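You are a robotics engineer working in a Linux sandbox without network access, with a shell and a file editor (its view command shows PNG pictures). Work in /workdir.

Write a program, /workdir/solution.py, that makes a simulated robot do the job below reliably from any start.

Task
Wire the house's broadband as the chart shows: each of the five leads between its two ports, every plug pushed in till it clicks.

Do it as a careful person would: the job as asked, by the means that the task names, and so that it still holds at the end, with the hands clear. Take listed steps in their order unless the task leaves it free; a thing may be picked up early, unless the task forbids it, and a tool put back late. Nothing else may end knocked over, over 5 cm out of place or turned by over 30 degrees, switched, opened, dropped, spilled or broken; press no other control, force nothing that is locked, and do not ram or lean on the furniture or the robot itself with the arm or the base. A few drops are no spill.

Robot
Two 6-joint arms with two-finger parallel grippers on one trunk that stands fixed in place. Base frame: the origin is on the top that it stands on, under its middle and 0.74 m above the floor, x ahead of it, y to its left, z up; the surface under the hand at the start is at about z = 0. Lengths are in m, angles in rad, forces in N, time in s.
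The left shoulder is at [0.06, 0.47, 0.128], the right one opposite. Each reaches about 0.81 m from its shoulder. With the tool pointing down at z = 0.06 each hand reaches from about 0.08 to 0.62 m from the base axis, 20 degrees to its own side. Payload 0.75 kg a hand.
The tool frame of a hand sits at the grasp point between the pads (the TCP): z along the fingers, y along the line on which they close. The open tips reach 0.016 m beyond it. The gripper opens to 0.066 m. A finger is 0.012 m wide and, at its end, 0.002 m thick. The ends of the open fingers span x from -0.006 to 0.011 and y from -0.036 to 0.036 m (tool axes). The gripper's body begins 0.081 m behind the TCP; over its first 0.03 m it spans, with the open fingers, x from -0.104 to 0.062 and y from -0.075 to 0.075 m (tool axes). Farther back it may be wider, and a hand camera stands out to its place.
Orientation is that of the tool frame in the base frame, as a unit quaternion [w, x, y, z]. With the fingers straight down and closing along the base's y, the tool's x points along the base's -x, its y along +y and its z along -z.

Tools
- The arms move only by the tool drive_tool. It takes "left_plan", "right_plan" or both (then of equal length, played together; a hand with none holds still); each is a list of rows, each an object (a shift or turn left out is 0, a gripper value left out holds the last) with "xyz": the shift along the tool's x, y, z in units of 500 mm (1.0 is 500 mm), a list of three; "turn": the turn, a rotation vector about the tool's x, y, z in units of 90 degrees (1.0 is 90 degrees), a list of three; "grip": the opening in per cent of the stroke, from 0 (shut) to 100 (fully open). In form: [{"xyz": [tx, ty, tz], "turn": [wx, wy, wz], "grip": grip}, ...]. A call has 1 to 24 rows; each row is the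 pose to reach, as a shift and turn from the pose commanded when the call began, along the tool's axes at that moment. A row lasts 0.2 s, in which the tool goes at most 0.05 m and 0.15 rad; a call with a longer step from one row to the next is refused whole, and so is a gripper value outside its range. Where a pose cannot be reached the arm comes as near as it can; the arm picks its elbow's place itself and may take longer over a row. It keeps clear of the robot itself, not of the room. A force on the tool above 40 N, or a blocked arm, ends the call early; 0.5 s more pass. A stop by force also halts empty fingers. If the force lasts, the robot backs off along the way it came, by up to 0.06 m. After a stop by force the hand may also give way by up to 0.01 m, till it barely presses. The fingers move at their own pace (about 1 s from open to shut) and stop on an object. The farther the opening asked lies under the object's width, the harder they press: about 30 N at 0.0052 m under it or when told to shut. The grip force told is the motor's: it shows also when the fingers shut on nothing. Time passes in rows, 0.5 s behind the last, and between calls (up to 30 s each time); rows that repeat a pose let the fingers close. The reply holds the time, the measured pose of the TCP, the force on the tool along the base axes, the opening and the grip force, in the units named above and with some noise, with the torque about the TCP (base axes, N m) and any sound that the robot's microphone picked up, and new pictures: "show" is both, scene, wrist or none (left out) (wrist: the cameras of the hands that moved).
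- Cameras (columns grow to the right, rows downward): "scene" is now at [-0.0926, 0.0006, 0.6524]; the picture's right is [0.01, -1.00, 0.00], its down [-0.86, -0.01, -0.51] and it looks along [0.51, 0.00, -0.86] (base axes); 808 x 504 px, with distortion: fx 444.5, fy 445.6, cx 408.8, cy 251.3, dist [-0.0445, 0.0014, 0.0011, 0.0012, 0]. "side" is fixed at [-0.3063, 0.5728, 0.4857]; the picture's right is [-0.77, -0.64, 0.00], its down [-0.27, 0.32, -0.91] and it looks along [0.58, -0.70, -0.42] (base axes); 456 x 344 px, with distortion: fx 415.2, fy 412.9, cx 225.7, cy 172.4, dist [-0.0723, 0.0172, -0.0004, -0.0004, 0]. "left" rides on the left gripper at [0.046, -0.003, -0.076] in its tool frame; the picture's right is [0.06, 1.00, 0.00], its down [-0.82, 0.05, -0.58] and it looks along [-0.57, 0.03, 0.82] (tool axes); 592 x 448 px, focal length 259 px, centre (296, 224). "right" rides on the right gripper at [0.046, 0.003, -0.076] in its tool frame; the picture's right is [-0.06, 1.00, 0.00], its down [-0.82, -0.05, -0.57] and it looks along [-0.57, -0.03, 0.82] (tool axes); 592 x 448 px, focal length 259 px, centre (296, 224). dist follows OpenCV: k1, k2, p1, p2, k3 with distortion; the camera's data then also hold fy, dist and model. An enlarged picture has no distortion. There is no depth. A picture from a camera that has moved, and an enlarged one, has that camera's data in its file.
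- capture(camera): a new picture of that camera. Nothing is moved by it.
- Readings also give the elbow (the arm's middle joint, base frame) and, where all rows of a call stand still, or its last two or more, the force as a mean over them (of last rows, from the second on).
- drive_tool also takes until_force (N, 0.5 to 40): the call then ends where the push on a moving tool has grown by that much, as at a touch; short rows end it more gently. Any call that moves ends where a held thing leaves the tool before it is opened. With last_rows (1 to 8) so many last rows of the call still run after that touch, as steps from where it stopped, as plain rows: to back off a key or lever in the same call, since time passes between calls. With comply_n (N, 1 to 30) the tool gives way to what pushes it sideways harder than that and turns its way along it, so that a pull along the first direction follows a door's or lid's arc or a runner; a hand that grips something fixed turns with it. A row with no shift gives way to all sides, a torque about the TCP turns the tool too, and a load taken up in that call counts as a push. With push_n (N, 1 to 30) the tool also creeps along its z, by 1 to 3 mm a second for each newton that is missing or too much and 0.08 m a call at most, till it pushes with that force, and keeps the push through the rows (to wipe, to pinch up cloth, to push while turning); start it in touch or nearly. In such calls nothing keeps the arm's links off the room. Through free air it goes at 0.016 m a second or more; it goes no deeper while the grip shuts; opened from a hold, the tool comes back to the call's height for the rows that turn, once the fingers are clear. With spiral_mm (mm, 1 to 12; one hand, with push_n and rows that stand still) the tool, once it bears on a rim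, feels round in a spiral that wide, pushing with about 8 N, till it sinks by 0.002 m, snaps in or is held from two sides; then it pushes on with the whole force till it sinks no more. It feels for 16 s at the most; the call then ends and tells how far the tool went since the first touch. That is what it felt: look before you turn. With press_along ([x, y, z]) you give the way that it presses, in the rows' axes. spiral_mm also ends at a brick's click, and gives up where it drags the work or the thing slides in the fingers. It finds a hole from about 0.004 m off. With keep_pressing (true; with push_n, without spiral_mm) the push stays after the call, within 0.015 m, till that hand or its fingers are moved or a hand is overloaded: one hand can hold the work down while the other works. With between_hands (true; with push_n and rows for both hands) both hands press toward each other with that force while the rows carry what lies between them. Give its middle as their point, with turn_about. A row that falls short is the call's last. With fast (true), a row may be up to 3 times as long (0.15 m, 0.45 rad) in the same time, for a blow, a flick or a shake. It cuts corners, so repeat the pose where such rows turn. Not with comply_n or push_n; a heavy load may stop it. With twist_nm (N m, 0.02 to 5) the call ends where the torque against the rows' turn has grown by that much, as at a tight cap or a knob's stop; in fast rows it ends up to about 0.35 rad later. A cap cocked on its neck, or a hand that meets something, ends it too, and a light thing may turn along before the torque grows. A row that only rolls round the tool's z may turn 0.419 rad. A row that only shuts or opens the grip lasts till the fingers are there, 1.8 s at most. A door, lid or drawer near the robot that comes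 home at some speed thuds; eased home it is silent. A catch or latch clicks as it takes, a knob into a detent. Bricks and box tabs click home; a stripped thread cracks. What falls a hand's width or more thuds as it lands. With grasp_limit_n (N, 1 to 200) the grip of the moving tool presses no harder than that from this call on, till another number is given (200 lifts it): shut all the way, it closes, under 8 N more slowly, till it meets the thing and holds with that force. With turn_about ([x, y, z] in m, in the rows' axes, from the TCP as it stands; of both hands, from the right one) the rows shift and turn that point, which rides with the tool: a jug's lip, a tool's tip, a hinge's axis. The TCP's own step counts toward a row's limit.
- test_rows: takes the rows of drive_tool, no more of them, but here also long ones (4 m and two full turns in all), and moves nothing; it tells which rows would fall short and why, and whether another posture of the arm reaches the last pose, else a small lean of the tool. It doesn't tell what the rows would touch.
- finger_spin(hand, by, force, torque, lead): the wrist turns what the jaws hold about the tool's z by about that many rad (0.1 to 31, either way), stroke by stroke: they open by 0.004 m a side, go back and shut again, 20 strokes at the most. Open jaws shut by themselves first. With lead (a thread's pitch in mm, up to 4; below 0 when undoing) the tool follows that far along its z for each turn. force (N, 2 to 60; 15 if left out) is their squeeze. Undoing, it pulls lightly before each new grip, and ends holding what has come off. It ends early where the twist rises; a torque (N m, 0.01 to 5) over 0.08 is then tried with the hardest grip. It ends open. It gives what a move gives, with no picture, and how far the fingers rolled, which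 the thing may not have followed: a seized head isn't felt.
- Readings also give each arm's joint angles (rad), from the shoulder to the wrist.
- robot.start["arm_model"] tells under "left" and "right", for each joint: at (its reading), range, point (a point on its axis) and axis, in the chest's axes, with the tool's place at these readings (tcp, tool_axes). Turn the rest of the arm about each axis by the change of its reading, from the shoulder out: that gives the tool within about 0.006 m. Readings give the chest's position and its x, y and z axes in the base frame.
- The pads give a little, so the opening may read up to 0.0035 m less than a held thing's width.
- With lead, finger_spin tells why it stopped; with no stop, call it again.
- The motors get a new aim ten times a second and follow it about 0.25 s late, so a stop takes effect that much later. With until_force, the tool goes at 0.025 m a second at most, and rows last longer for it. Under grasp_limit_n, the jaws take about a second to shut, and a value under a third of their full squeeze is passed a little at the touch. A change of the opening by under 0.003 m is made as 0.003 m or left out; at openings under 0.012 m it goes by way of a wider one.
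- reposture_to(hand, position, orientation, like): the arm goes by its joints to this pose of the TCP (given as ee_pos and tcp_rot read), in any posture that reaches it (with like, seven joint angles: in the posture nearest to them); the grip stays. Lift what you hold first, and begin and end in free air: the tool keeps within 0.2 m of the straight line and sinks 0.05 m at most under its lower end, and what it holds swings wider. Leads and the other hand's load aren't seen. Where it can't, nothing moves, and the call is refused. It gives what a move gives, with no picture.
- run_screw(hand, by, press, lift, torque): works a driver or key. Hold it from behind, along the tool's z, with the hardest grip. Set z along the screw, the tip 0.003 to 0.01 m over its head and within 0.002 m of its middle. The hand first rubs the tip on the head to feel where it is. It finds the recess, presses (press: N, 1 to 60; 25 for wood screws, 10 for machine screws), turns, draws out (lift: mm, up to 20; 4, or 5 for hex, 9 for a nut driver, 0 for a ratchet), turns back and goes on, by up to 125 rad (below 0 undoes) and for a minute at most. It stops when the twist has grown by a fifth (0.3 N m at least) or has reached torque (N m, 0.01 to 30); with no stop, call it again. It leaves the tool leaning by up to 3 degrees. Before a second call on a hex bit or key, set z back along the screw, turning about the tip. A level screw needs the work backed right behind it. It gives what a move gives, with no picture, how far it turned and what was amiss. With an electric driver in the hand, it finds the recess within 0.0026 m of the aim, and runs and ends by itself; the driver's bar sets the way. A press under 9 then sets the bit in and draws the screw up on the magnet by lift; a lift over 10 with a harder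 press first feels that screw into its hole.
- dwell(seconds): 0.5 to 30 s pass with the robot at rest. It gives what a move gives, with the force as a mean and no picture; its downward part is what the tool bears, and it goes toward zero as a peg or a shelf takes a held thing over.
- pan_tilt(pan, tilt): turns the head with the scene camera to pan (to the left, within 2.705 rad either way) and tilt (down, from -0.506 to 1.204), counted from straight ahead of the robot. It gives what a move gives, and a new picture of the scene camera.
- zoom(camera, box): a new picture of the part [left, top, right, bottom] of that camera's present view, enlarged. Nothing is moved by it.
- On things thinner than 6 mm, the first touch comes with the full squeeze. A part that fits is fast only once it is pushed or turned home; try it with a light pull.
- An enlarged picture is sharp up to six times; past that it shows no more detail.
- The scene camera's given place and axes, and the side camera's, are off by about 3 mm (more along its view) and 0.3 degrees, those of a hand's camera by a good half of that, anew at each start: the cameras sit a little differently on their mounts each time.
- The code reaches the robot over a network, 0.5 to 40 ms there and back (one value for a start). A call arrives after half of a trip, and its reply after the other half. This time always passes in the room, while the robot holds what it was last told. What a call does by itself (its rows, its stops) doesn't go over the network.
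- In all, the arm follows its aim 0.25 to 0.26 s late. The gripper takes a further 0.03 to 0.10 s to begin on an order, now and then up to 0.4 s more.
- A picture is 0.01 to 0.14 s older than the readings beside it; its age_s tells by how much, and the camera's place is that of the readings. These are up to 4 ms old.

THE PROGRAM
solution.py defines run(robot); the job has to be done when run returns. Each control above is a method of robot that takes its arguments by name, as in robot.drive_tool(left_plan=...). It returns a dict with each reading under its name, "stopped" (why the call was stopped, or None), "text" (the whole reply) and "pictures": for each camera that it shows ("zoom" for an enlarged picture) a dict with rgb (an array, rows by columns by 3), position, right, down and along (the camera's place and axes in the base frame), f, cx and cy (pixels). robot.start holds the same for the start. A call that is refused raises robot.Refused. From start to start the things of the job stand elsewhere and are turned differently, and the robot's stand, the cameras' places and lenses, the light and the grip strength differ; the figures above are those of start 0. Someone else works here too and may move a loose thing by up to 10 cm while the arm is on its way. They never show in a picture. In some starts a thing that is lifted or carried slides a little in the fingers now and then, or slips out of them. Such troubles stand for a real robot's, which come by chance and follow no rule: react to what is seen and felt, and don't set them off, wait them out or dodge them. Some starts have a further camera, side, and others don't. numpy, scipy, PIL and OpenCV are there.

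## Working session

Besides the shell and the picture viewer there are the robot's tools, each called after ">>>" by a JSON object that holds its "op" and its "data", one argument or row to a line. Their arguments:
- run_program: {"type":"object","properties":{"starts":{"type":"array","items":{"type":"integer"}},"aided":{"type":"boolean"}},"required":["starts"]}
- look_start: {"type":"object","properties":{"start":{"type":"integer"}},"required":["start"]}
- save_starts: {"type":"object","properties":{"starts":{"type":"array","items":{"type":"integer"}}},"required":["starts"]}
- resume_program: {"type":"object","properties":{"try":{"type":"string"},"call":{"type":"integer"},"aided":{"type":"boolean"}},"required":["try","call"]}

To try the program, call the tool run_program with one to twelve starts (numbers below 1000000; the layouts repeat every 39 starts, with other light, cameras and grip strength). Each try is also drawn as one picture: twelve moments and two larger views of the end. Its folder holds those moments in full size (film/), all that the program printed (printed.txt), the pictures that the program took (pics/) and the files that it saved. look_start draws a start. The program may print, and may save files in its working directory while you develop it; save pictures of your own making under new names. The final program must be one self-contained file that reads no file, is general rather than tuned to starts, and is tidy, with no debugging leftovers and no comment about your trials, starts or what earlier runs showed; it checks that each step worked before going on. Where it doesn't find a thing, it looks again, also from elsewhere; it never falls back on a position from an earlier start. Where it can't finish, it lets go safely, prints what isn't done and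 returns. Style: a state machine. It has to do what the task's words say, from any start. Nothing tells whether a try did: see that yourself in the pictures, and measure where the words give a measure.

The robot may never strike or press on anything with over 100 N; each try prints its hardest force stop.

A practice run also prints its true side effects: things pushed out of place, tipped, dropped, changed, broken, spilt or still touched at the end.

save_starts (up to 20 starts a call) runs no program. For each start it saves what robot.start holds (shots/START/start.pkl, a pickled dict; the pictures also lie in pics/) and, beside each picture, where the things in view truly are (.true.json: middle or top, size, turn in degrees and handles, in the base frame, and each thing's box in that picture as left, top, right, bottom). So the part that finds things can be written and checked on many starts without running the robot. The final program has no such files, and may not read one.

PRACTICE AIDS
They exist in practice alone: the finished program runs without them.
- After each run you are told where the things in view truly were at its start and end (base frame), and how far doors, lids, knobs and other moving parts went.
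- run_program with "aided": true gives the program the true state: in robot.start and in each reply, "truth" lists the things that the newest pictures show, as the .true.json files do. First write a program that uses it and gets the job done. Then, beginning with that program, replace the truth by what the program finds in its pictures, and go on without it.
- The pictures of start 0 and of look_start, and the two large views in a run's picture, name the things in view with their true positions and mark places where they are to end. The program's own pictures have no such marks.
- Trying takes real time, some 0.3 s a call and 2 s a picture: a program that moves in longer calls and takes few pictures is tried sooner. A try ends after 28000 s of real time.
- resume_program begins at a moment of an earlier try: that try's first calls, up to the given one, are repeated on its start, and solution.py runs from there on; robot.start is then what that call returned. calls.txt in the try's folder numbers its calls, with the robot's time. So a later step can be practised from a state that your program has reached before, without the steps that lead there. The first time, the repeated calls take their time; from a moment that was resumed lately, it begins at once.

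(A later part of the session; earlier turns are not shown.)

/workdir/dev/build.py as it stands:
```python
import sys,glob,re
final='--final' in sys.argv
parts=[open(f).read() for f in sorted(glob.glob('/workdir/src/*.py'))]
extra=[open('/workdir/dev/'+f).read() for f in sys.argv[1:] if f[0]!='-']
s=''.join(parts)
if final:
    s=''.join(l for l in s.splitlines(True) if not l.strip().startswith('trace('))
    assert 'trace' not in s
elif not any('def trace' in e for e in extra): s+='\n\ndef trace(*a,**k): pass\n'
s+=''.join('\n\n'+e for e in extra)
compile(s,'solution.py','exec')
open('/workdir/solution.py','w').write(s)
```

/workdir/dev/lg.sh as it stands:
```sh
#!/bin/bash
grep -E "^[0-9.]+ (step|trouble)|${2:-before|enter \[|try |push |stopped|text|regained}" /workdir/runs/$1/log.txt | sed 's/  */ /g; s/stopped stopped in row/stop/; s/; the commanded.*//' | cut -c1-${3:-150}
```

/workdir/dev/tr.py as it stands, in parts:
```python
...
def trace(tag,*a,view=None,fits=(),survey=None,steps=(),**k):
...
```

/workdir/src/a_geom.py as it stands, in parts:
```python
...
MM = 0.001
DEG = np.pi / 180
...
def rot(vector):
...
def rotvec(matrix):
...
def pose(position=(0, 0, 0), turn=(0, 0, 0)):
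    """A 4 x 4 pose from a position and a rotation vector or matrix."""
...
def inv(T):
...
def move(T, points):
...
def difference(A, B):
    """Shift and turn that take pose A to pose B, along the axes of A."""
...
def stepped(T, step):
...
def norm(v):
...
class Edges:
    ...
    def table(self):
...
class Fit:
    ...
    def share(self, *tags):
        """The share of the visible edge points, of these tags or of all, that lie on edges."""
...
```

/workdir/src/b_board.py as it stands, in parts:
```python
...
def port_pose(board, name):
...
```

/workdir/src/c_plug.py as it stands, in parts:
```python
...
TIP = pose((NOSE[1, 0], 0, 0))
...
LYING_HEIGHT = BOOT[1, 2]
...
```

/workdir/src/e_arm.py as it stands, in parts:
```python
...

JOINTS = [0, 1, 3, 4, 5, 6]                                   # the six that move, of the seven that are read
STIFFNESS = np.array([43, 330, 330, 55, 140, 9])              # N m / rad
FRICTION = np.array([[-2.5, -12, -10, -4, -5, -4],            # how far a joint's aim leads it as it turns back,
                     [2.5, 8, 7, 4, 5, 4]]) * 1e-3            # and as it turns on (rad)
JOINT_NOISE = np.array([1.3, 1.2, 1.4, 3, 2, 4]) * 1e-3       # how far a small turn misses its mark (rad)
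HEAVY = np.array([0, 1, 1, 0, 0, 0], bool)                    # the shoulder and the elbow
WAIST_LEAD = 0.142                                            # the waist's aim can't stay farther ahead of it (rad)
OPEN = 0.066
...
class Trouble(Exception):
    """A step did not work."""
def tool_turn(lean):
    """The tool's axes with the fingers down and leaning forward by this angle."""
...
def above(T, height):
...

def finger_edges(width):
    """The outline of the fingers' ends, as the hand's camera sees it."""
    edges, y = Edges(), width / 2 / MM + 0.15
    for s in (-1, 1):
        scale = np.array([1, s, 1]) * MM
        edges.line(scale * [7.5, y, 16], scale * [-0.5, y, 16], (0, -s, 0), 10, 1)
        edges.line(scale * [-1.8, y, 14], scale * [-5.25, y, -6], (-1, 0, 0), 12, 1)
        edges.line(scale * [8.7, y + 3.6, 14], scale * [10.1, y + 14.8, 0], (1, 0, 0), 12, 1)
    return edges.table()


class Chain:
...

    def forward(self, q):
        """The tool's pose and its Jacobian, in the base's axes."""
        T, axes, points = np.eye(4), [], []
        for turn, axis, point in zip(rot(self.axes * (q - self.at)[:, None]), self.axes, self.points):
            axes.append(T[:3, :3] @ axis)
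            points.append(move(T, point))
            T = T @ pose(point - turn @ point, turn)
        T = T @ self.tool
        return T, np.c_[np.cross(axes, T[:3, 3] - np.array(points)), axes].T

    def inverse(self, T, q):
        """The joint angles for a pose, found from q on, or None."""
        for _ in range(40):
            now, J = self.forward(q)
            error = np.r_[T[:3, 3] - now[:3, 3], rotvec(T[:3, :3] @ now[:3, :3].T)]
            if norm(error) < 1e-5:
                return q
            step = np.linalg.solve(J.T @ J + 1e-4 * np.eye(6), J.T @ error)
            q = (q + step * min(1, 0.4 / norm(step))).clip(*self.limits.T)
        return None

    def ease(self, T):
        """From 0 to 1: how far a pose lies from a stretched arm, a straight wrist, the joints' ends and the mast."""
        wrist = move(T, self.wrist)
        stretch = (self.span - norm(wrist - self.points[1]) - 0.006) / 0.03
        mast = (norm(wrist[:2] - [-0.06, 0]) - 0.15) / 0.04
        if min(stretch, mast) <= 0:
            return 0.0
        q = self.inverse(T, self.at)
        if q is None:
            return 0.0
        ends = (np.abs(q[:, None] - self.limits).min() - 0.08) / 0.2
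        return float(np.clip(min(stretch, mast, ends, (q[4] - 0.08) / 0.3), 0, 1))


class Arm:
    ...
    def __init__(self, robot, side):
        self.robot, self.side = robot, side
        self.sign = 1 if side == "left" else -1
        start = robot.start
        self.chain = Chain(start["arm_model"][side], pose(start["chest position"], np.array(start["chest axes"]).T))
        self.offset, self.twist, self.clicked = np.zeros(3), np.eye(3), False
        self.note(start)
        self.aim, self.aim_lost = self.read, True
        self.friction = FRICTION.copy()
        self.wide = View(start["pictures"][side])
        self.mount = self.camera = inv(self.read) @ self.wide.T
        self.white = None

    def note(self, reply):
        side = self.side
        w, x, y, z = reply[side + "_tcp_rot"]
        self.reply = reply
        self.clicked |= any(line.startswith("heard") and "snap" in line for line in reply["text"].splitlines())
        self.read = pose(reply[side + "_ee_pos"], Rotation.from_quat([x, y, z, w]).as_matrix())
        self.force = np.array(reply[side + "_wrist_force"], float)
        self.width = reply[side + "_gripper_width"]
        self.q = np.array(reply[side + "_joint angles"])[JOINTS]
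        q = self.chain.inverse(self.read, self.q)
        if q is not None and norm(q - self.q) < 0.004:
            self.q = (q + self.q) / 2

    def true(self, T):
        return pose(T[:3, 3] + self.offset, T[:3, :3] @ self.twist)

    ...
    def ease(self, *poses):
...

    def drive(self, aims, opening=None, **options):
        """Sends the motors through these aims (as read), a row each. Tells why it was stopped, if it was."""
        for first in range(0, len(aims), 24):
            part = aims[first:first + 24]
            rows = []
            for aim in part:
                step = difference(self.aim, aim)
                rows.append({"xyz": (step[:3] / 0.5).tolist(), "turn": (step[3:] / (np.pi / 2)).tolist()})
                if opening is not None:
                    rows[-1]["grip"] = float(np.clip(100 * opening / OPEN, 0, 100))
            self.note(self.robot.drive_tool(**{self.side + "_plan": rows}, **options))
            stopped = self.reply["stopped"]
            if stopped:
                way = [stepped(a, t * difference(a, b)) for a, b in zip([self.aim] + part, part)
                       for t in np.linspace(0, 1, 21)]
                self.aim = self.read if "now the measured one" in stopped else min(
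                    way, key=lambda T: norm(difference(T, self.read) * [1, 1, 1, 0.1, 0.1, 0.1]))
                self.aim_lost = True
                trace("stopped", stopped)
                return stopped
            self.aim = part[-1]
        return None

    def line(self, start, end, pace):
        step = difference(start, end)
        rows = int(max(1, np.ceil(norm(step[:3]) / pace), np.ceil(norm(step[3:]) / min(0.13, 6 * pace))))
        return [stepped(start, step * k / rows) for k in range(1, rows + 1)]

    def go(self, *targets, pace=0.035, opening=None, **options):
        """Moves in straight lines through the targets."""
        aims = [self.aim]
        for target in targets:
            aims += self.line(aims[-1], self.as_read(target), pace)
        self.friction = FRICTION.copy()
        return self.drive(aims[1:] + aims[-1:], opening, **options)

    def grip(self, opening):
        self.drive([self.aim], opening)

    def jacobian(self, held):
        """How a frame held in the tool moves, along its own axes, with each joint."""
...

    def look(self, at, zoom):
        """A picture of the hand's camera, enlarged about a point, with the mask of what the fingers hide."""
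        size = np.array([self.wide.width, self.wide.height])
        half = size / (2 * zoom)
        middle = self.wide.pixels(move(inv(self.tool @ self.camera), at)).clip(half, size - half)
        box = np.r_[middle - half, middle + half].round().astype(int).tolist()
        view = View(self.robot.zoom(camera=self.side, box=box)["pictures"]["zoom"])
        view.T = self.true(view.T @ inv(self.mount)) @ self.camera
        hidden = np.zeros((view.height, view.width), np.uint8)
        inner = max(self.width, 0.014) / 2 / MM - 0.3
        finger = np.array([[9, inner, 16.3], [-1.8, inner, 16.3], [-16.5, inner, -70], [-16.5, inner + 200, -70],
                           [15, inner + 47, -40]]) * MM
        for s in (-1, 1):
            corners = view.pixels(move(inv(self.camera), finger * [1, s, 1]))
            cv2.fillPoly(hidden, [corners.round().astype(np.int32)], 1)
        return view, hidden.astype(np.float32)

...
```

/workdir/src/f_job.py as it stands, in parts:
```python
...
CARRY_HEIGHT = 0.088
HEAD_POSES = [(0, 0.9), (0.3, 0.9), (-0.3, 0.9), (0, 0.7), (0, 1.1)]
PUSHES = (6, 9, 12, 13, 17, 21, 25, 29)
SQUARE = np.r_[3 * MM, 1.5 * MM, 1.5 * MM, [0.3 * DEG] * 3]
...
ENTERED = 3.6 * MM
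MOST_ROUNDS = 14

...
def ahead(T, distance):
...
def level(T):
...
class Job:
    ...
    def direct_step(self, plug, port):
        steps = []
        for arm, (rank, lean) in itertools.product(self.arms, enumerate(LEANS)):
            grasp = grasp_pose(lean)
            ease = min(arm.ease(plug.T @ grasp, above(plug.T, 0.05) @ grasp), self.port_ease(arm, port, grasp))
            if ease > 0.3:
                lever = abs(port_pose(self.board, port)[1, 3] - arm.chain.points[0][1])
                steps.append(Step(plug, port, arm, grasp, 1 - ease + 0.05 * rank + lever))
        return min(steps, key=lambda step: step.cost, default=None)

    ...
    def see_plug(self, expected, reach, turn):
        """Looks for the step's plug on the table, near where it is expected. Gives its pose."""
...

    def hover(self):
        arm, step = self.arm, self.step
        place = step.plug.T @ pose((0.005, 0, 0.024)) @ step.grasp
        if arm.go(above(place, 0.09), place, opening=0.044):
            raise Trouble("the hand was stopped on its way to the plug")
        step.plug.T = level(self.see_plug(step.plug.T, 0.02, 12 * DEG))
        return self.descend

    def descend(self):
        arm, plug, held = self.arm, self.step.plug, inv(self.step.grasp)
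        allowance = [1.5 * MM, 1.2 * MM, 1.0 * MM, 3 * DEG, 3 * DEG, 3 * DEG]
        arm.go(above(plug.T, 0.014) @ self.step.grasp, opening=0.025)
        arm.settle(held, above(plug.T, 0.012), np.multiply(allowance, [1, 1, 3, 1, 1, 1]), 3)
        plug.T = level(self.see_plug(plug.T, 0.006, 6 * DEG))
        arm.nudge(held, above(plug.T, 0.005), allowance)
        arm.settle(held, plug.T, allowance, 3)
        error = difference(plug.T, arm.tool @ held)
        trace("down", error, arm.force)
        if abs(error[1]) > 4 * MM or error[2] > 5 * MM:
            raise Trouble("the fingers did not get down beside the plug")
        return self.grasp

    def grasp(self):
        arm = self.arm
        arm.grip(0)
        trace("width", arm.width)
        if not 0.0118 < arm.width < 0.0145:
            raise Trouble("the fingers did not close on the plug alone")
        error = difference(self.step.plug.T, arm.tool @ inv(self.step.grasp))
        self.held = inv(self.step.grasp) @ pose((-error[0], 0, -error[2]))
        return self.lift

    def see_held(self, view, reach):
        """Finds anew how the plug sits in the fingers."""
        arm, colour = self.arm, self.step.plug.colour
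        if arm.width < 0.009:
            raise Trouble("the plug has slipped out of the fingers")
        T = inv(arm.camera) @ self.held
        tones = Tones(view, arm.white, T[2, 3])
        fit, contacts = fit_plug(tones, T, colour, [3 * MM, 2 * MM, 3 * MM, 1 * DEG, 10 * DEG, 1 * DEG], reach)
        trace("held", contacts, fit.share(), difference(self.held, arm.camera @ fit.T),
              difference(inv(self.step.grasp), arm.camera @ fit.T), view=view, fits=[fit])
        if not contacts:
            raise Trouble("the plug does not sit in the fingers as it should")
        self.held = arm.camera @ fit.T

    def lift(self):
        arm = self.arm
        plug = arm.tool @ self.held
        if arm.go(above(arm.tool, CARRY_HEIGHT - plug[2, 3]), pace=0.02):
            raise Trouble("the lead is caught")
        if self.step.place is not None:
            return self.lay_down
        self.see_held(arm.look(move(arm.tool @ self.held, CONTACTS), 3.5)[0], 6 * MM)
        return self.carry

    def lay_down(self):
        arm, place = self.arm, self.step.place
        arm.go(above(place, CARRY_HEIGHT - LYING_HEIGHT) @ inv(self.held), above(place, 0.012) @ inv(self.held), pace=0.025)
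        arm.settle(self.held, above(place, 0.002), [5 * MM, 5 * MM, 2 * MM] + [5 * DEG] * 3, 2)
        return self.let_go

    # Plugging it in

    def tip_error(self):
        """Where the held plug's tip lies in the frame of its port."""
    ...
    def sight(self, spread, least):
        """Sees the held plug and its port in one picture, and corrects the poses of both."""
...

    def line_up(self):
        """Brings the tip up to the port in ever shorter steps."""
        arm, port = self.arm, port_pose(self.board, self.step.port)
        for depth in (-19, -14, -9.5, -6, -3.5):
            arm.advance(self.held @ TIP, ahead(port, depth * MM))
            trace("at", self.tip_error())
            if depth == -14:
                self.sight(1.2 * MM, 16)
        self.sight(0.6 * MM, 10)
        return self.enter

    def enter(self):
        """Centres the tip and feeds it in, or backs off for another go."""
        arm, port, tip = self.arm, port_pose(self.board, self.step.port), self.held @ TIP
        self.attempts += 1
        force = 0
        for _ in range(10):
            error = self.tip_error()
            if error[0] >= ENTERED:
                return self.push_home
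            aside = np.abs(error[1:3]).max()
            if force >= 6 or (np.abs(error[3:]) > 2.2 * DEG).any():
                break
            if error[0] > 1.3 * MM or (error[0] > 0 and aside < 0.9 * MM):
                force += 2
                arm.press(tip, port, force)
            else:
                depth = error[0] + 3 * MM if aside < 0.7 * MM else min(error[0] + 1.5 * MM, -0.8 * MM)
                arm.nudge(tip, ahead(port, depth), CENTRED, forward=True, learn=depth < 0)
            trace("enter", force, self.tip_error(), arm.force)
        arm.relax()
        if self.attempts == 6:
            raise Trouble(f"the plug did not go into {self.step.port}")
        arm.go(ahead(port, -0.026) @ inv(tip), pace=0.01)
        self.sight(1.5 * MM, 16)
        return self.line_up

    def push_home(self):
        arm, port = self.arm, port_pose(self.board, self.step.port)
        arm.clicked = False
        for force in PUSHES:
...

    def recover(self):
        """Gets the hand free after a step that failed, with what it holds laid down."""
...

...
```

```bash
cd /workdir && python3 - <<'E'
import re
s=open('src/e_arm.py').read()
a=s.index('JOINTS = ');b=s.index('OPEN = ')
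s=s[:a]+'''JOINTS = [0, 1, 3, 4, 5, 6]                                   # the six that move, of the seven that are read
SAG = np.array([0, 24, 17.7, 70, 46, 0]) * 1e-3               # how far a joint gives to its load (rad)
FRICTION = np.array([2.5, 1.9, 8, 3, 3.2, 2.6]) * 1e-3        # how far it trails its aim (rad),
LOADED_FRICTION = np.array([0, 15.6, 0, 0, 0, 0]) * 1e-3      # and how much farther under its load
HAND_MIDDLE = np.array([-0.008, 0, -0.11])                    # where the hand's weight acts, tool frame
'''+s[b:]
s=s.replace('''def finger_edges(width):''','''def behind_tool(T, distance):
    return T @ pose((0, 0, -distance))


def line(start, end, pace):
    """The poses after start on the straight way to end, at most pace apart."""
    step = difference(start, end)
    rows = int(max(1, np.ceil(norm(step[:3]) / pace), np.ceil(norm(step[3:]) / min(0.14, 4.5 * pace))))
    return [stepped(start, step * k / rows) for k in range(1, rows + 1)]


def finger_edges(width):''')
a=s.index('    def forward(self, q):');b=s.index('    def ease(self, T):')
s=s[:a]+'''    def forward(self, q):
        """The tool's pose, the joints' axes and a point on each."""
        T, axes, points = np.eye(4), [], []
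        for turn, axis, point in zip(rot(self.axes * (q - self.at)[:, None]), self.axes, self.points):
            axes.append(T[:3, :3] @ axis)
            points.append(move(T, point))
            T = T @ pose(point - turn @ point, turn)
        return T @ self.tool, np.array(axes), np.array(points)

    def inverse(self, T, q):
        """The joint angles for a pose, found from q on, or None."""
        for _ in range(40):
            now, axes, points = self.forward(q)
            error = np.r_[T[:3, 3] - now[:3, 3], rotvec(T[:3, :3] @ now[:3, :3].T)]
            if norm(error) < 1e-5:
                return q
            J = np.c_[np.cross(axes, now[:3, 3] - points), axes].T
            step = np.linalg.solve(J.T @ J + 1e-4 * np.eye(6), J.T @ error)
            q = (q + step * min(1, 0.4 / norm(step))).clip(*self.limits.T)
        return None

    def lead(self, q, way):
        """How far the motors must aim beyond q for the joints to get there, each turning its way (-1 to 1)."""
        tool, axes, points = self.forward(q)
        elbow, wrist, hand = (np.cross(axes, place - points)[:, 2] for place in (points[2], points[4], move(tool, HAND_MIDDLE)))
        load = 0.5 * elbow * (np.arange(6) < 2) + 0.5 * wrist + hand
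        return SAG * load + way * (FRICTION + LOADED_FRICTION * np.abs(load))

'''+s[b:]
s=s.replace("        self.friction = FRICTION.copy()\n        self.wide","        self.wide")
a=s.index('        self.q = np.array(reply[side');b=s.index('    def true(self, T):')
s=s[:a]+'''        self.q = np.array(reply[side + "_joint angles"])[JOINTS]

'''+s[b:]
a=s.index('    def drive(self');b=s.index('    def look(self')
s=s[:a]+'''    def drive(self, aims, opening=None, **options):
        """Sends the motors through these aims (as read). Tells why it was stopped, if it was."""
        aims = [aim for a, b in zip([self.aim] + aims, aims) for aim in line(a, b, 0.048)]
        for first in range(0, len(aims), 24):
            rows = []
            for aim in aims[first:first + 24]:
                step = difference(self.aim, aim)
                rows.append({"xyz": (step[:3] / 0.5).tolist(), "turn": (step[3:] / (np.pi / 2)).tolist()})
                if opening is not None:
                    rows[-1]["grip"] = float(np.clip(100 * opening / OPEN, 0, 100))
            self.note(self.robot.drive_tool(**{self.side + "_plan": rows}, **options))
            self.aim = aim
            if self.reply["stopped"]:
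                self.aim_lost = True
                trace("stopped", self.reply["stopped"])
                return self.reply["stopped"]
        return None

    def go(self, *targets, pace=0.03, opening=None):
        """Moves in straight lines through the targets, with the motors' aims making up for sag and friction."""
        if self.aim_lost:
            self.relax()
        aims, start, q = [], self.read, self.q
        for target in map(self.as_read, targets):
            places = [start] + line(start, target, pace)
            postures = []
            for place in places:
                q = self.chain.inverse(place, q)
                if q is None:
                    raise Trouble(f"the {self.side} arm does not reach that far")
                postures.append(q)
            ways = (np.diff(postures, axis=0) * len(places) / 0.002).clip(-1, 1)
            aims += [self.chain.forward(q + self.chain.lead(q, way))[0] for q, way in zip(postures, [0.8 * ways[0], *ways])]
            start = target
        return self.drive(aims + aims[-1:], opening)

    def relax(self):
        """Takes all push off the tool where it stands. After this the motors' aim is known again."""
        q = self.chain.inverse(self.read, self.q)
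        q = self.q if q is None else q
        like = np.zeros(7)
        like[JOINTS] = q + self.chain.lead(q, 0)
        aim = self.chain.forward(like[JOINTS])[0]
        self.note(self.robot.reposture_to(hand=self.side, position=aim[:3, 3].tolist(), like=like.tolist(),
                                          orientation=np.roll(Rotation.from_matrix(aim[:3, :3]).as_quat(), 1).tolist()))
        self.aim, self.aim_lost = aim, False

    def grip(self, opening):
        self.drive([self.aim], opening)

    def push(self, tip, direction, force, **options):
        """Pushes the tip of a held thing this way, giving way to the sides."""
        self.drive([self.aim] * (3 if "spiral_mm" in options else 12), push_n=force, comply_n=1,
                   press_along=(self.tool[:3, :3].T @ direction).tolist(), turn_about=tip.tolist(), **options)
        self.aim_lost = True

    def park(self):
        """Goes up and aside, out of the head camera's view of the table."""
        self.go(above(self.tool, max(0.13 - self.tool[2, 3], 0)), pose((0.24, self.sign * 0.45, 0.22), tool_turn(0)))
        self.grip(OPEN)

'''+s[b:]
open('src/e_arm.py','w').write(s)

s=open('src/f_job.py').read()
a=s.index('PUSHES = ');b=s.index('MOST_ROUNDS')
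s=s[:a]+'''CLEAR_BY = 0.052    # how far the hand comes and goes along its fingers, so as to pass the plugs in the ports
ENTERED = 4 * MM
'''+s[b:]
s=s.replace('MOST_ROUNDS = 14','MOST_ROUNDS = 18')
s=s.replace("arm.ease(plug.T @ grasp, above(plug.T, 0.05) @ grasp)","arm.ease(plug.T @ grasp, behind_tool(plug.T @ grasp, CLEAR_BY))")
a=s.index('    def hover(self):');b=s.index('    def grasp(self):')
s=s[:a]+'''    def hover(self):
        arm, step = self.arm, self.step
        near, far = (behind_tool(step.plug.T @ step.grasp, distance) for distance in (0.028, CLEAR_BY))
        if arm.go(above(far, 0.06), far, near, opening=0.044):
            raise Trouble("the hand was stopped on its way to the plug")
        step.plug.T = level(self.see_plug(step.plug.T, 0.02, 12 * DEG))
        return self.descend

    def descend(self):
        arm, plug, grasp = self.arm, self.step.plug, self.step.grasp
        arm.go(behind_tool(plug.T @ grasp, 0.016), pace=0.008, opening=0.026)
        plug.T = level(self.see_plug(plug.T, 0.006, 6 * DEG))
        for distance in (0.016, 0.007, 0):
            target = behind_tool(plug.T @ grasp, distance)
            stopped = arm.go(target, pace=0.004, opening=0.021)
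            error = difference(target @ inv(grasp), arm.tool @ inv(grasp))
            trace("down", error, arm.force)
            if stopped or norm(error[:3]) > 3.5 * MM:
                raise Trouble("the fingers did not get down beside the plug")
        return self.grasp

'''+s[b:]
s=s.replace('''        trace("held", contacts, fit.share(), difference(self.held, arm.camera @ fit.T),
              difference(inv(self.step.grasp), arm.camera @ fit.T), view=view, fits=[fit])
''','''        trace("held", contacts, fit.share(), difference(inv(self.step.grasp), arm.camera @ fit.T), view=view, fits=[fit])
''')
s=s.replace('''        plug = arm.tool @ self.held
        if arm.go(above(arm.tool, CARRY_HEIGHT - plug[2, 3]), pace=0.02):
''','''        clear = behind_tool(arm.tool, CLEAR_BY)
        if arm.go(clear, above(clear, CARRY_HEIGHT - (clear @ self.held)[2, 3]), pace=0.015):
''')
a=s.index('        arm.go(above(place, CARRY_HEIGHT - LYING');b=s.index('        return self.let_go\n\n    # Plugging')
s=s[:a]+'''        arm.go(above(place, CARRY_HEIGHT - LYING_HEIGHT) @ inv(self.held), above(place, 0.012) @ inv(self.held), pace=0.02)
        arm.go(above(place, 0.002) @ inv(self.held), pace=0.004)
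'''+s[b:]
a=s.index('    def line_up(self):');b=s.index('    def recover(self):')
s=s[:a]+'''    def line_up(self):
        """Brings the tip up to the port. What it is off by at the first halt is allowed for at the second."""
        arm, port = self.arm, port_pose(self.board, self.step.port)
        self.attempts += 1
        arm.go(ahead(port, -0.009) @ inv(self.held @ TIP), pace=0.004)
        error = self.tip_error() + [0.009, 0, 0, 0, 0, 0]
        trace("at", error)
        self.sight(1.2 * MM, 16)
        arm.go(stepped(ahead(port, -0.003), -0.6 * error.clip(-1.5 * MM, 1.5 * MM)) @ inv(self.held @ TIP), pace=0.002)
        error = self.tip_error()
        trace("try", error)
        return self.insert if np.abs(error[1:3]).max() < 2 * MM and np.abs(error[3:]).max() < 2 * DEG else self.back_off

    def insert(self):
        """Feels for the hole and pushes till the plug clicks."""
        arm, port = self.arm, port_pose(self.board, self.step.port)
        arm.clicked = False
        for force, feeling in ((22, {"spiral_mm": 2.5}), (22, {}), (27, {})):
            arm.push((self.held @ TIP)[:3, 3], port[:3, 0], force, **feeling)
            trace("push", force, self.tip_error(), arm.force, arm.clicked)
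            if arm.clicked or self.tip_error()[0] < ENTERED:
                break
        arm.relax()
        trace("relaxed", self.tip_error(), arm.force)
        if not arm.clicked:
            return self.back_off
        self.wired.add(self.step.port)
        return self.let_go

    def back_off(self):
        arm, port = self.arm, port_pose(self.board, self.step.port)
        arm.go(pose(port[:3, 0] * (-0.022 - self.tip_error()[0])) @ arm.tool, pace=0.004)
        trace("back", self.tip_error())
        if self.attempts == 4:
            raise Trouble(f"the plug did not go into {self.step.port}")
        self.sight(1.5 * MM, 16)
        return self.line_up

    def let_go(self):
        arm = self.arm
        arm.grip(0.021)
        self.held = None
        arm.go(behind_tool(arm.tool, CLEAR_BY), pace=0.01)
        arm.park()
        return self.survey

'''+s[b:]
open('src/f_job.py','w').write(s)
E
sed -i 's/^grep -E "^\[0-9.\]+ (step|trouble)|${2:-[^}]*}"/grep -E "^[0-9.]+ (step|trouble)|${2:-try |push |back |stopped|text}"/' dev/lg.sh; cat dev/lg.sh; python3 dev/build.py tr.py
```

```text
#!/bin/bash
grep -E "^[0-9.]+ (step|trouble)|${2:-try |push |back |stopped|text}" /workdir/runs/$1/log.txt | sed 's/  */ /g; s/stopped stopped in row/stop/; s/; the commanded.*//' | cut -c1-${3:-150}
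```

>>> {"op": "run_program", "data": {
  "starts": [0]
}}

```text
start 0: the program ran to its end; ended at 547 s after 323 calls; force stops 0; side effects: none; picture: runs/034_start0/film.png
truly, at the start (base frame, m): grey lead middle [0.264, 0.288, 0.003]; grey plug middle [0.388, 0.25, 0.006], turned -123.0 degrees; grey plug middle [0.349, 0.19, 0.006], turned -123.0 degrees; blue lead middle [0.191, -0.079, 0.004]; blue plug middle [0.323, -0.053, 0.006], turned -94.0 degrees; blue plug middle [0.306, -0.123, 0.006], turned -90.0 degrees; green lead middle [0.232, 0.116, 0.003]; green plug middle [0.359, 0.091, 0.006], turned -117.0 degrees; green plug middle [0.326, 0.027, 0.006], turned -117.0 degrees; yellow lead middle [0.129, -0.194, 0.003]; yellow plug middle [0.258, -0.195, 0.006], turned -106.0 degrees; yellow plug middle [0.238, -0.264, 0.006], turned -107.0 degrees; red lead middle [0.246, -0.072, 0.003]; red plug middle [0.37, -0.037, 0.006], turned -91.0 degrees; red plug middle [0.37, -0.109, 0.006], turned -91.0 degrees; wiring chart middle [0.642, -0.084, 0.173], turned -90.0 degrees
truly, at the end (base frame, m): grey lead middle [0.304, 0.134, 0.031]; grey plug middle [0.424, 0.185, 0.054], turned -90.0 degrees; grey plug middle [0.424, 0.084, 0.054], turned -90.0 degrees; blue lead middle [0.306, -0.087, 0.029]; blue plug middle [0.424, -0.031, 0.054], turned -88.0 degrees; blue plug middle [0.424, -0.162, 0.054], turned -91.0 degrees; green lead middle [0.316, -0.09, 0.031]; green plug middle [0.424, 0.038, 0.054], turned -90.0 degrees; green plug middle [0.424, -0.204, 0.054], turned -90.0 degrees; yellow lead middle [0.309, -0.158, 0.028]; yellow plug middle [0.424, -0.064, 0.054], turned -90.0 degrees; yellow plug middle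 [0.424, -0.246, 0.054], turned -90.0 degrees; red lead middle [0.325, -0.14, 0.033]; red plug middle [0.424, 0.004, 0.054], turned -89.0 degrees; red plug middle [0.424, -0.288, 0.054], turned -90.0 degrees
descend: the fingers did not get down beside the plug
lift: the plug does not sit in the fingers as it should
descend: the fingers did not get down beside the plug
descend: the fingers did not get down beside the plug
descend: the fingers did not get down beside the plug
```

```bash
cd /workdir && dev/lg.sh 034_start0 "try |push |back |down .*" 120 | awk '/down/{d=$0;next} /trouble/{print d} {print}'
```

```text
29.4 step grey LINE left False 
 53.9 try [-2.9 -0.6 -0.4 -0.0 -0.0 -0.3] 
 60.1 push 22 [14.1 -0.5 -1.4 0.0 2.0 -0.6] [-1.1 1.3 5.2] True 
69.4 step grey WAN left False 
 93.5 try [-4.3 -0.7 0.3 0.1 0.1 -0.1] 
 100.2 push 22 [13.6 -0.8 -0.8 -0.3 1.5 -0.8] [-0.6 1.7 2. ] True 
109.5 step red LAN 2 left False 
 134.9 try [-3.6 1.0 -1.0 -0.0 0.2 0.2] 
 138.6 push 22 [9.3 -0.8 -2.1 -0.0 2.2 -0.0] [-1.9 5.9 -3.1] False 
 141.5 push 22 [13.9 -1.5 -2.6 0.9 3.9 -1.9] [-12.2 0.6 5.4] True 
151.7 step red ROOM 4 right False 
171.7 step green LAN 1 left False 
 185.4 down [0.1 -1.4 0.3 -0.1 -0.0 -0.0] [-2.9 4. 2.1] 
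188.9 trouble lift the plug does not sit in the fingers as it should 
201.2 step blue LAN 3 right False 
 225.4 try [-2.6 -0.3 0.1 0.0 -0.0 0.1] 
 232.8 push 22 [11.1 1.0 -2.0 0.6 0.9 1.5] [ 0.1 -1.9 -0.6] False 
 235.7 push 22 [14.8 0.7 -3.0 0.2 3.0 3.8] [-17.4 -4. 5.7] True 
245.5 step blue ROOM 1 right False 
 269.9 try [-3.6 -1.1 0.0 -0.1 0.0 0.1] 
 273.8 push 22 [13.9 0.3 -1.1 0.6 1.1 2.4] [1.1 1.5 3.3] True 
283.0 step red ROOM 4 right False 
 307.6 try [-3.0 -0.1 -0.1 -0.1 0.0 -0.1] 
 311.4 push 22 [14.1 -0.0 -1.2 0.3 1.6 0.6] [-3. -0.6 0.8] True 
319.8 step yellow ROOM 3 right False 
 343.6 try [-3.1 0.2 -0.3 -0.2 -0.0 0.1] 
 346.7 push 22 [11.5 -0.5 -2.1 0.3 1.3 0.2] [-0.4 -0.8 -3.3] False 
 349.6 push 22 [15.6 -0.5 -3.8 -0.8 3.9 1.5] [-27.5 -7.4 4.7] True 
358.2 step yellow LAN 4 right False 
378.2 step yellow LAN 4 right False 
 402.6 try [-3.0 -1.0 -0.6 0.1 0.1 0.2] 
 406.3 push 22 [14.6 0.0 -1.6 -0.3 2.3 0.5] [ 0.1 -2.8 -4.7] True 
416.7 step green ROOM 2 right False 
 443.0 try [-2.6 -0.0 1.1 0.3 -0.1 -0.1] 
 450.1 push 22 [14.3 -0.6 -1.4 1.2 1.2 0.9] [ 0.3 -1.4 -3.3] True 
459.3 step green LAN 1 left False 
480.6 step green LAN 1 left False 
502.3 step green LAN 1 left False 
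 528.5 try [-3.7 -0.7 1.0 0.2 0.2 -0.2] 
 537.9 push 22 [14.0 -0.7 -1.0 -0.8 2.1 -0.8] [-0.4 1.7 -0.8] True 
```

View /workdir/runs/034_start0/film.png

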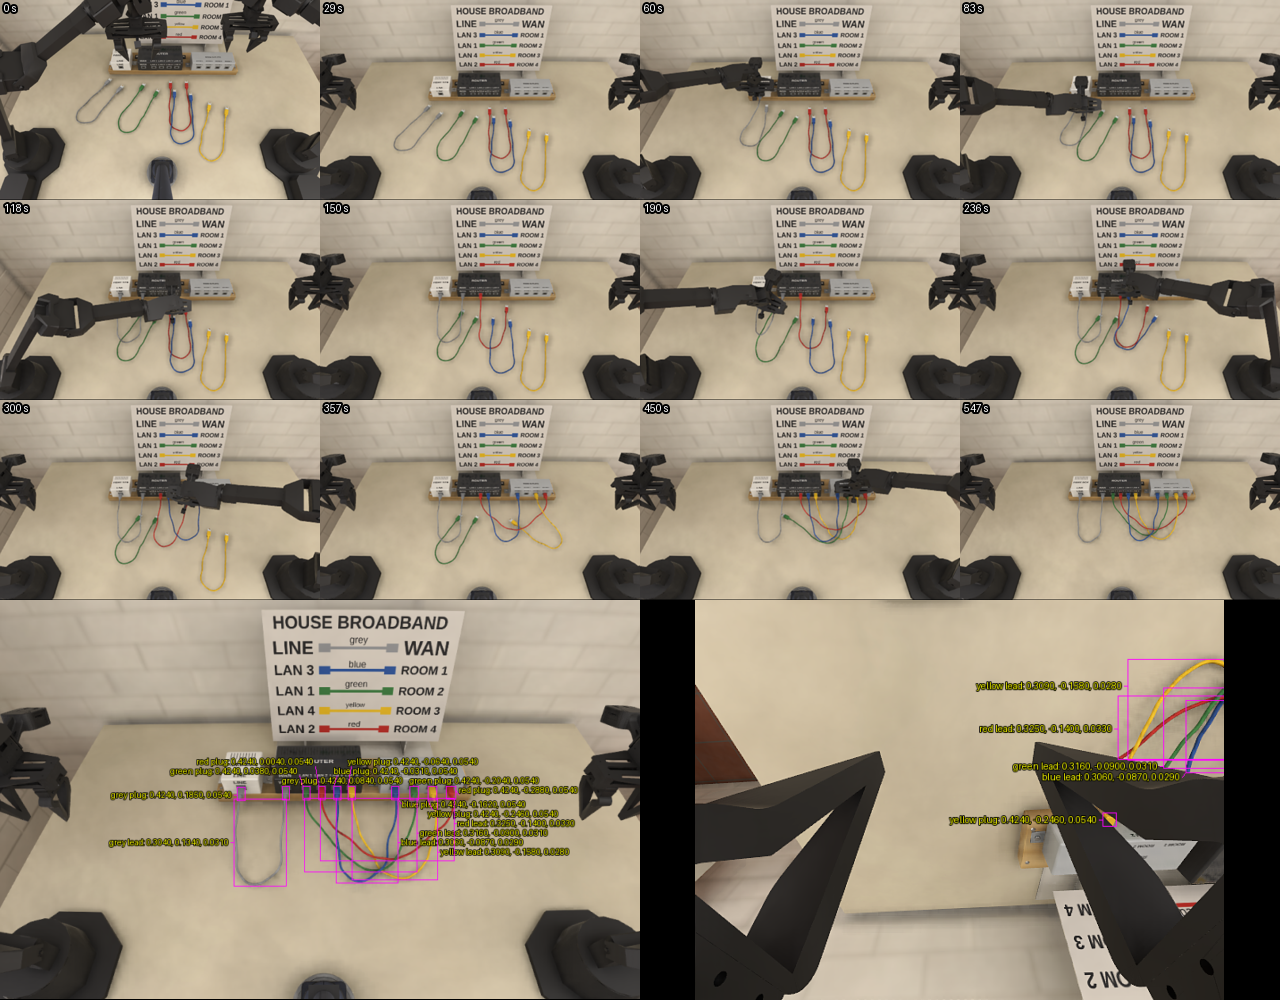

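```bash
cd /workdir && grep -B3 -E "trouble descend" runs/034_start0/log.txt | sed 's/  */ /g' | cut -c1-130; grep -E " down \[" runs/034_start0/log.txt | sed 's/  */ /g' | awk '{print $3,$4,$5}' | tr '\n' ';'; cat > dev/sum.py <<'E'
import sys,glob,re,os,collections
for run in sorted(glob.glob(f'/workdir/runs/{sys.argv[1]}_*'),key=lambda r:int(r.split('start')[-1])):
    L=open(run+'/log.txt').read().split('\n');out=[];cur=None
    for l in L:
        m=re.match(r'([\d.]+) step (\w+) (.*) (left|right) (\w+)',l)
        if m: cur=[f"{float(m[1]):.0f}:{m[2][:3]}>{m[3].replace(' ','').replace('ROOM','R').replace('LAN','L')}{m[4][0]}"+('*' if m[5]=='True' else '')];out.append(cur)
        elif cur is None:
            if 'trouble' in l: out.append([l])
        elif ' try [' in l: cur.append('t')
        elif ' push ' in l: cur.append('P' if 'True' in l else 'p')
        elif 'trouble' in l: cur.append(' !'+l.split()[2]+':'+' '.join(l.split()[3:])[-22:]+'!')
        elif 'stopped stopped' in l and 'sank' not in l: cur.append('S')
    n=sum('P' in c for c in out)
    print(run.split('_')[-1],n,'of',len(out),'|',' '.join(c[0]+'='+''.join(c[1:]) for c in out if len(sys.argv)>2 or ''.join(c[1:]) not in('tP','tpP')))
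E
```

```text
159.4 state descend 
 161.0 plug 0.959 True 0.943 [-0.4 0.1 0.0 0.6 -1.1 0.0] s031
 162.5 down [-1.3 0.7 -4.7 0.4 0.3 -0.0] [ 0.5 1.4 -2.4] 
162.5 trouble descend the fingers did not get down beside the plug 
--
 366.6 plug 0.861 True 0.873 [0.4 -0.0 0.0 -0.1 1.2 0.2] s070
 367.9 down [-0.3 -2.2 -0.2 -0.2 -0.1 -0.3] [ 1.5 -0.7 3. ] 
 369.4 down [3.3 -0.7 2.6 -0.1 -0.6 0.0] [-1.9 -3.2 3.8] 
369.4 trouble descend the fingers did not get down beside the plug 
--
466.9 state descend 
 468.5 plug 0.916 True 0.657 [-0.2 -0.8 0.3 1.3 0.6 6.4] s089
 471.1 down [-4.4 2.7 -6.4 0.6 0.2 -0.2] [-3.4 7.5 0.7] 
471.1 trouble descend the fingers did not get down beside the plug 
--
 489.7 plug 0.922 True 0.958 [-0.3 -0.1 0.5 0.1 -0.3 -0.0] s092
 491.0 down [0.3 -0.5 0.1 0.0 -0.1 -0.3] [-3.7 7.4 -0.4] 
 492.6 down [1.2 1.8 -3.4 0.2 -0.2 0.0] [ 2. -5. 0.2] 
492.6 trouble descend the fingers did not get down beside the plug 
[0.5 -0.1 0.5;[0.6 -0.4 1.3;[-0.1 -0.4 -0.8;[-0.6 1.1 -1.4;[-0.1 -1.2 -0.0;[-1.2 -1.2 0.5;[0.1 -0.1 -0.9;[-0.5 1.0 -2.1;[-0.5 -0.1 0.3;[-1.3 0.7 -4.7;[0.8 -0.4 0.8;[0.5 -0.9 -0.8;[0.1 -1.4 0.3;[0.4 -0.9 -1.0;[0.5 -1.1 -0.8;[-1.2 -1.9 -0.1;[0.7 0.1 -0.5;[0.7 0.4 -0.7;[0.0 -0.5 0.0;[-0.1 -0.1 -0.6;[-0.3 -0.8 -1.8;[-1.9 -2.0 -1.2;[-0.2 -0.1 0.2;[0.8 -1.4 -0.5;[-0.1 -1.7 0.0;[-0.3 -2.2 -0.2;[3.3 -0.7 2.6;[1.1 -0.3 0.3;[1.3 0.1 2.0;[2.1 -0.6 1.6;[0.4 0.1 -1.3;[0.4 -1.0 -2.3;[-0.3 -1.3 -1.0;[-4.4 2.7 -6.4;[0.3 -0.5 0.1;[1.2 1.8 -3.4;[0.1 0.3 -0.3;[1.4 -0.9 -0.7;[0.7 1.1 -1.6;
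```

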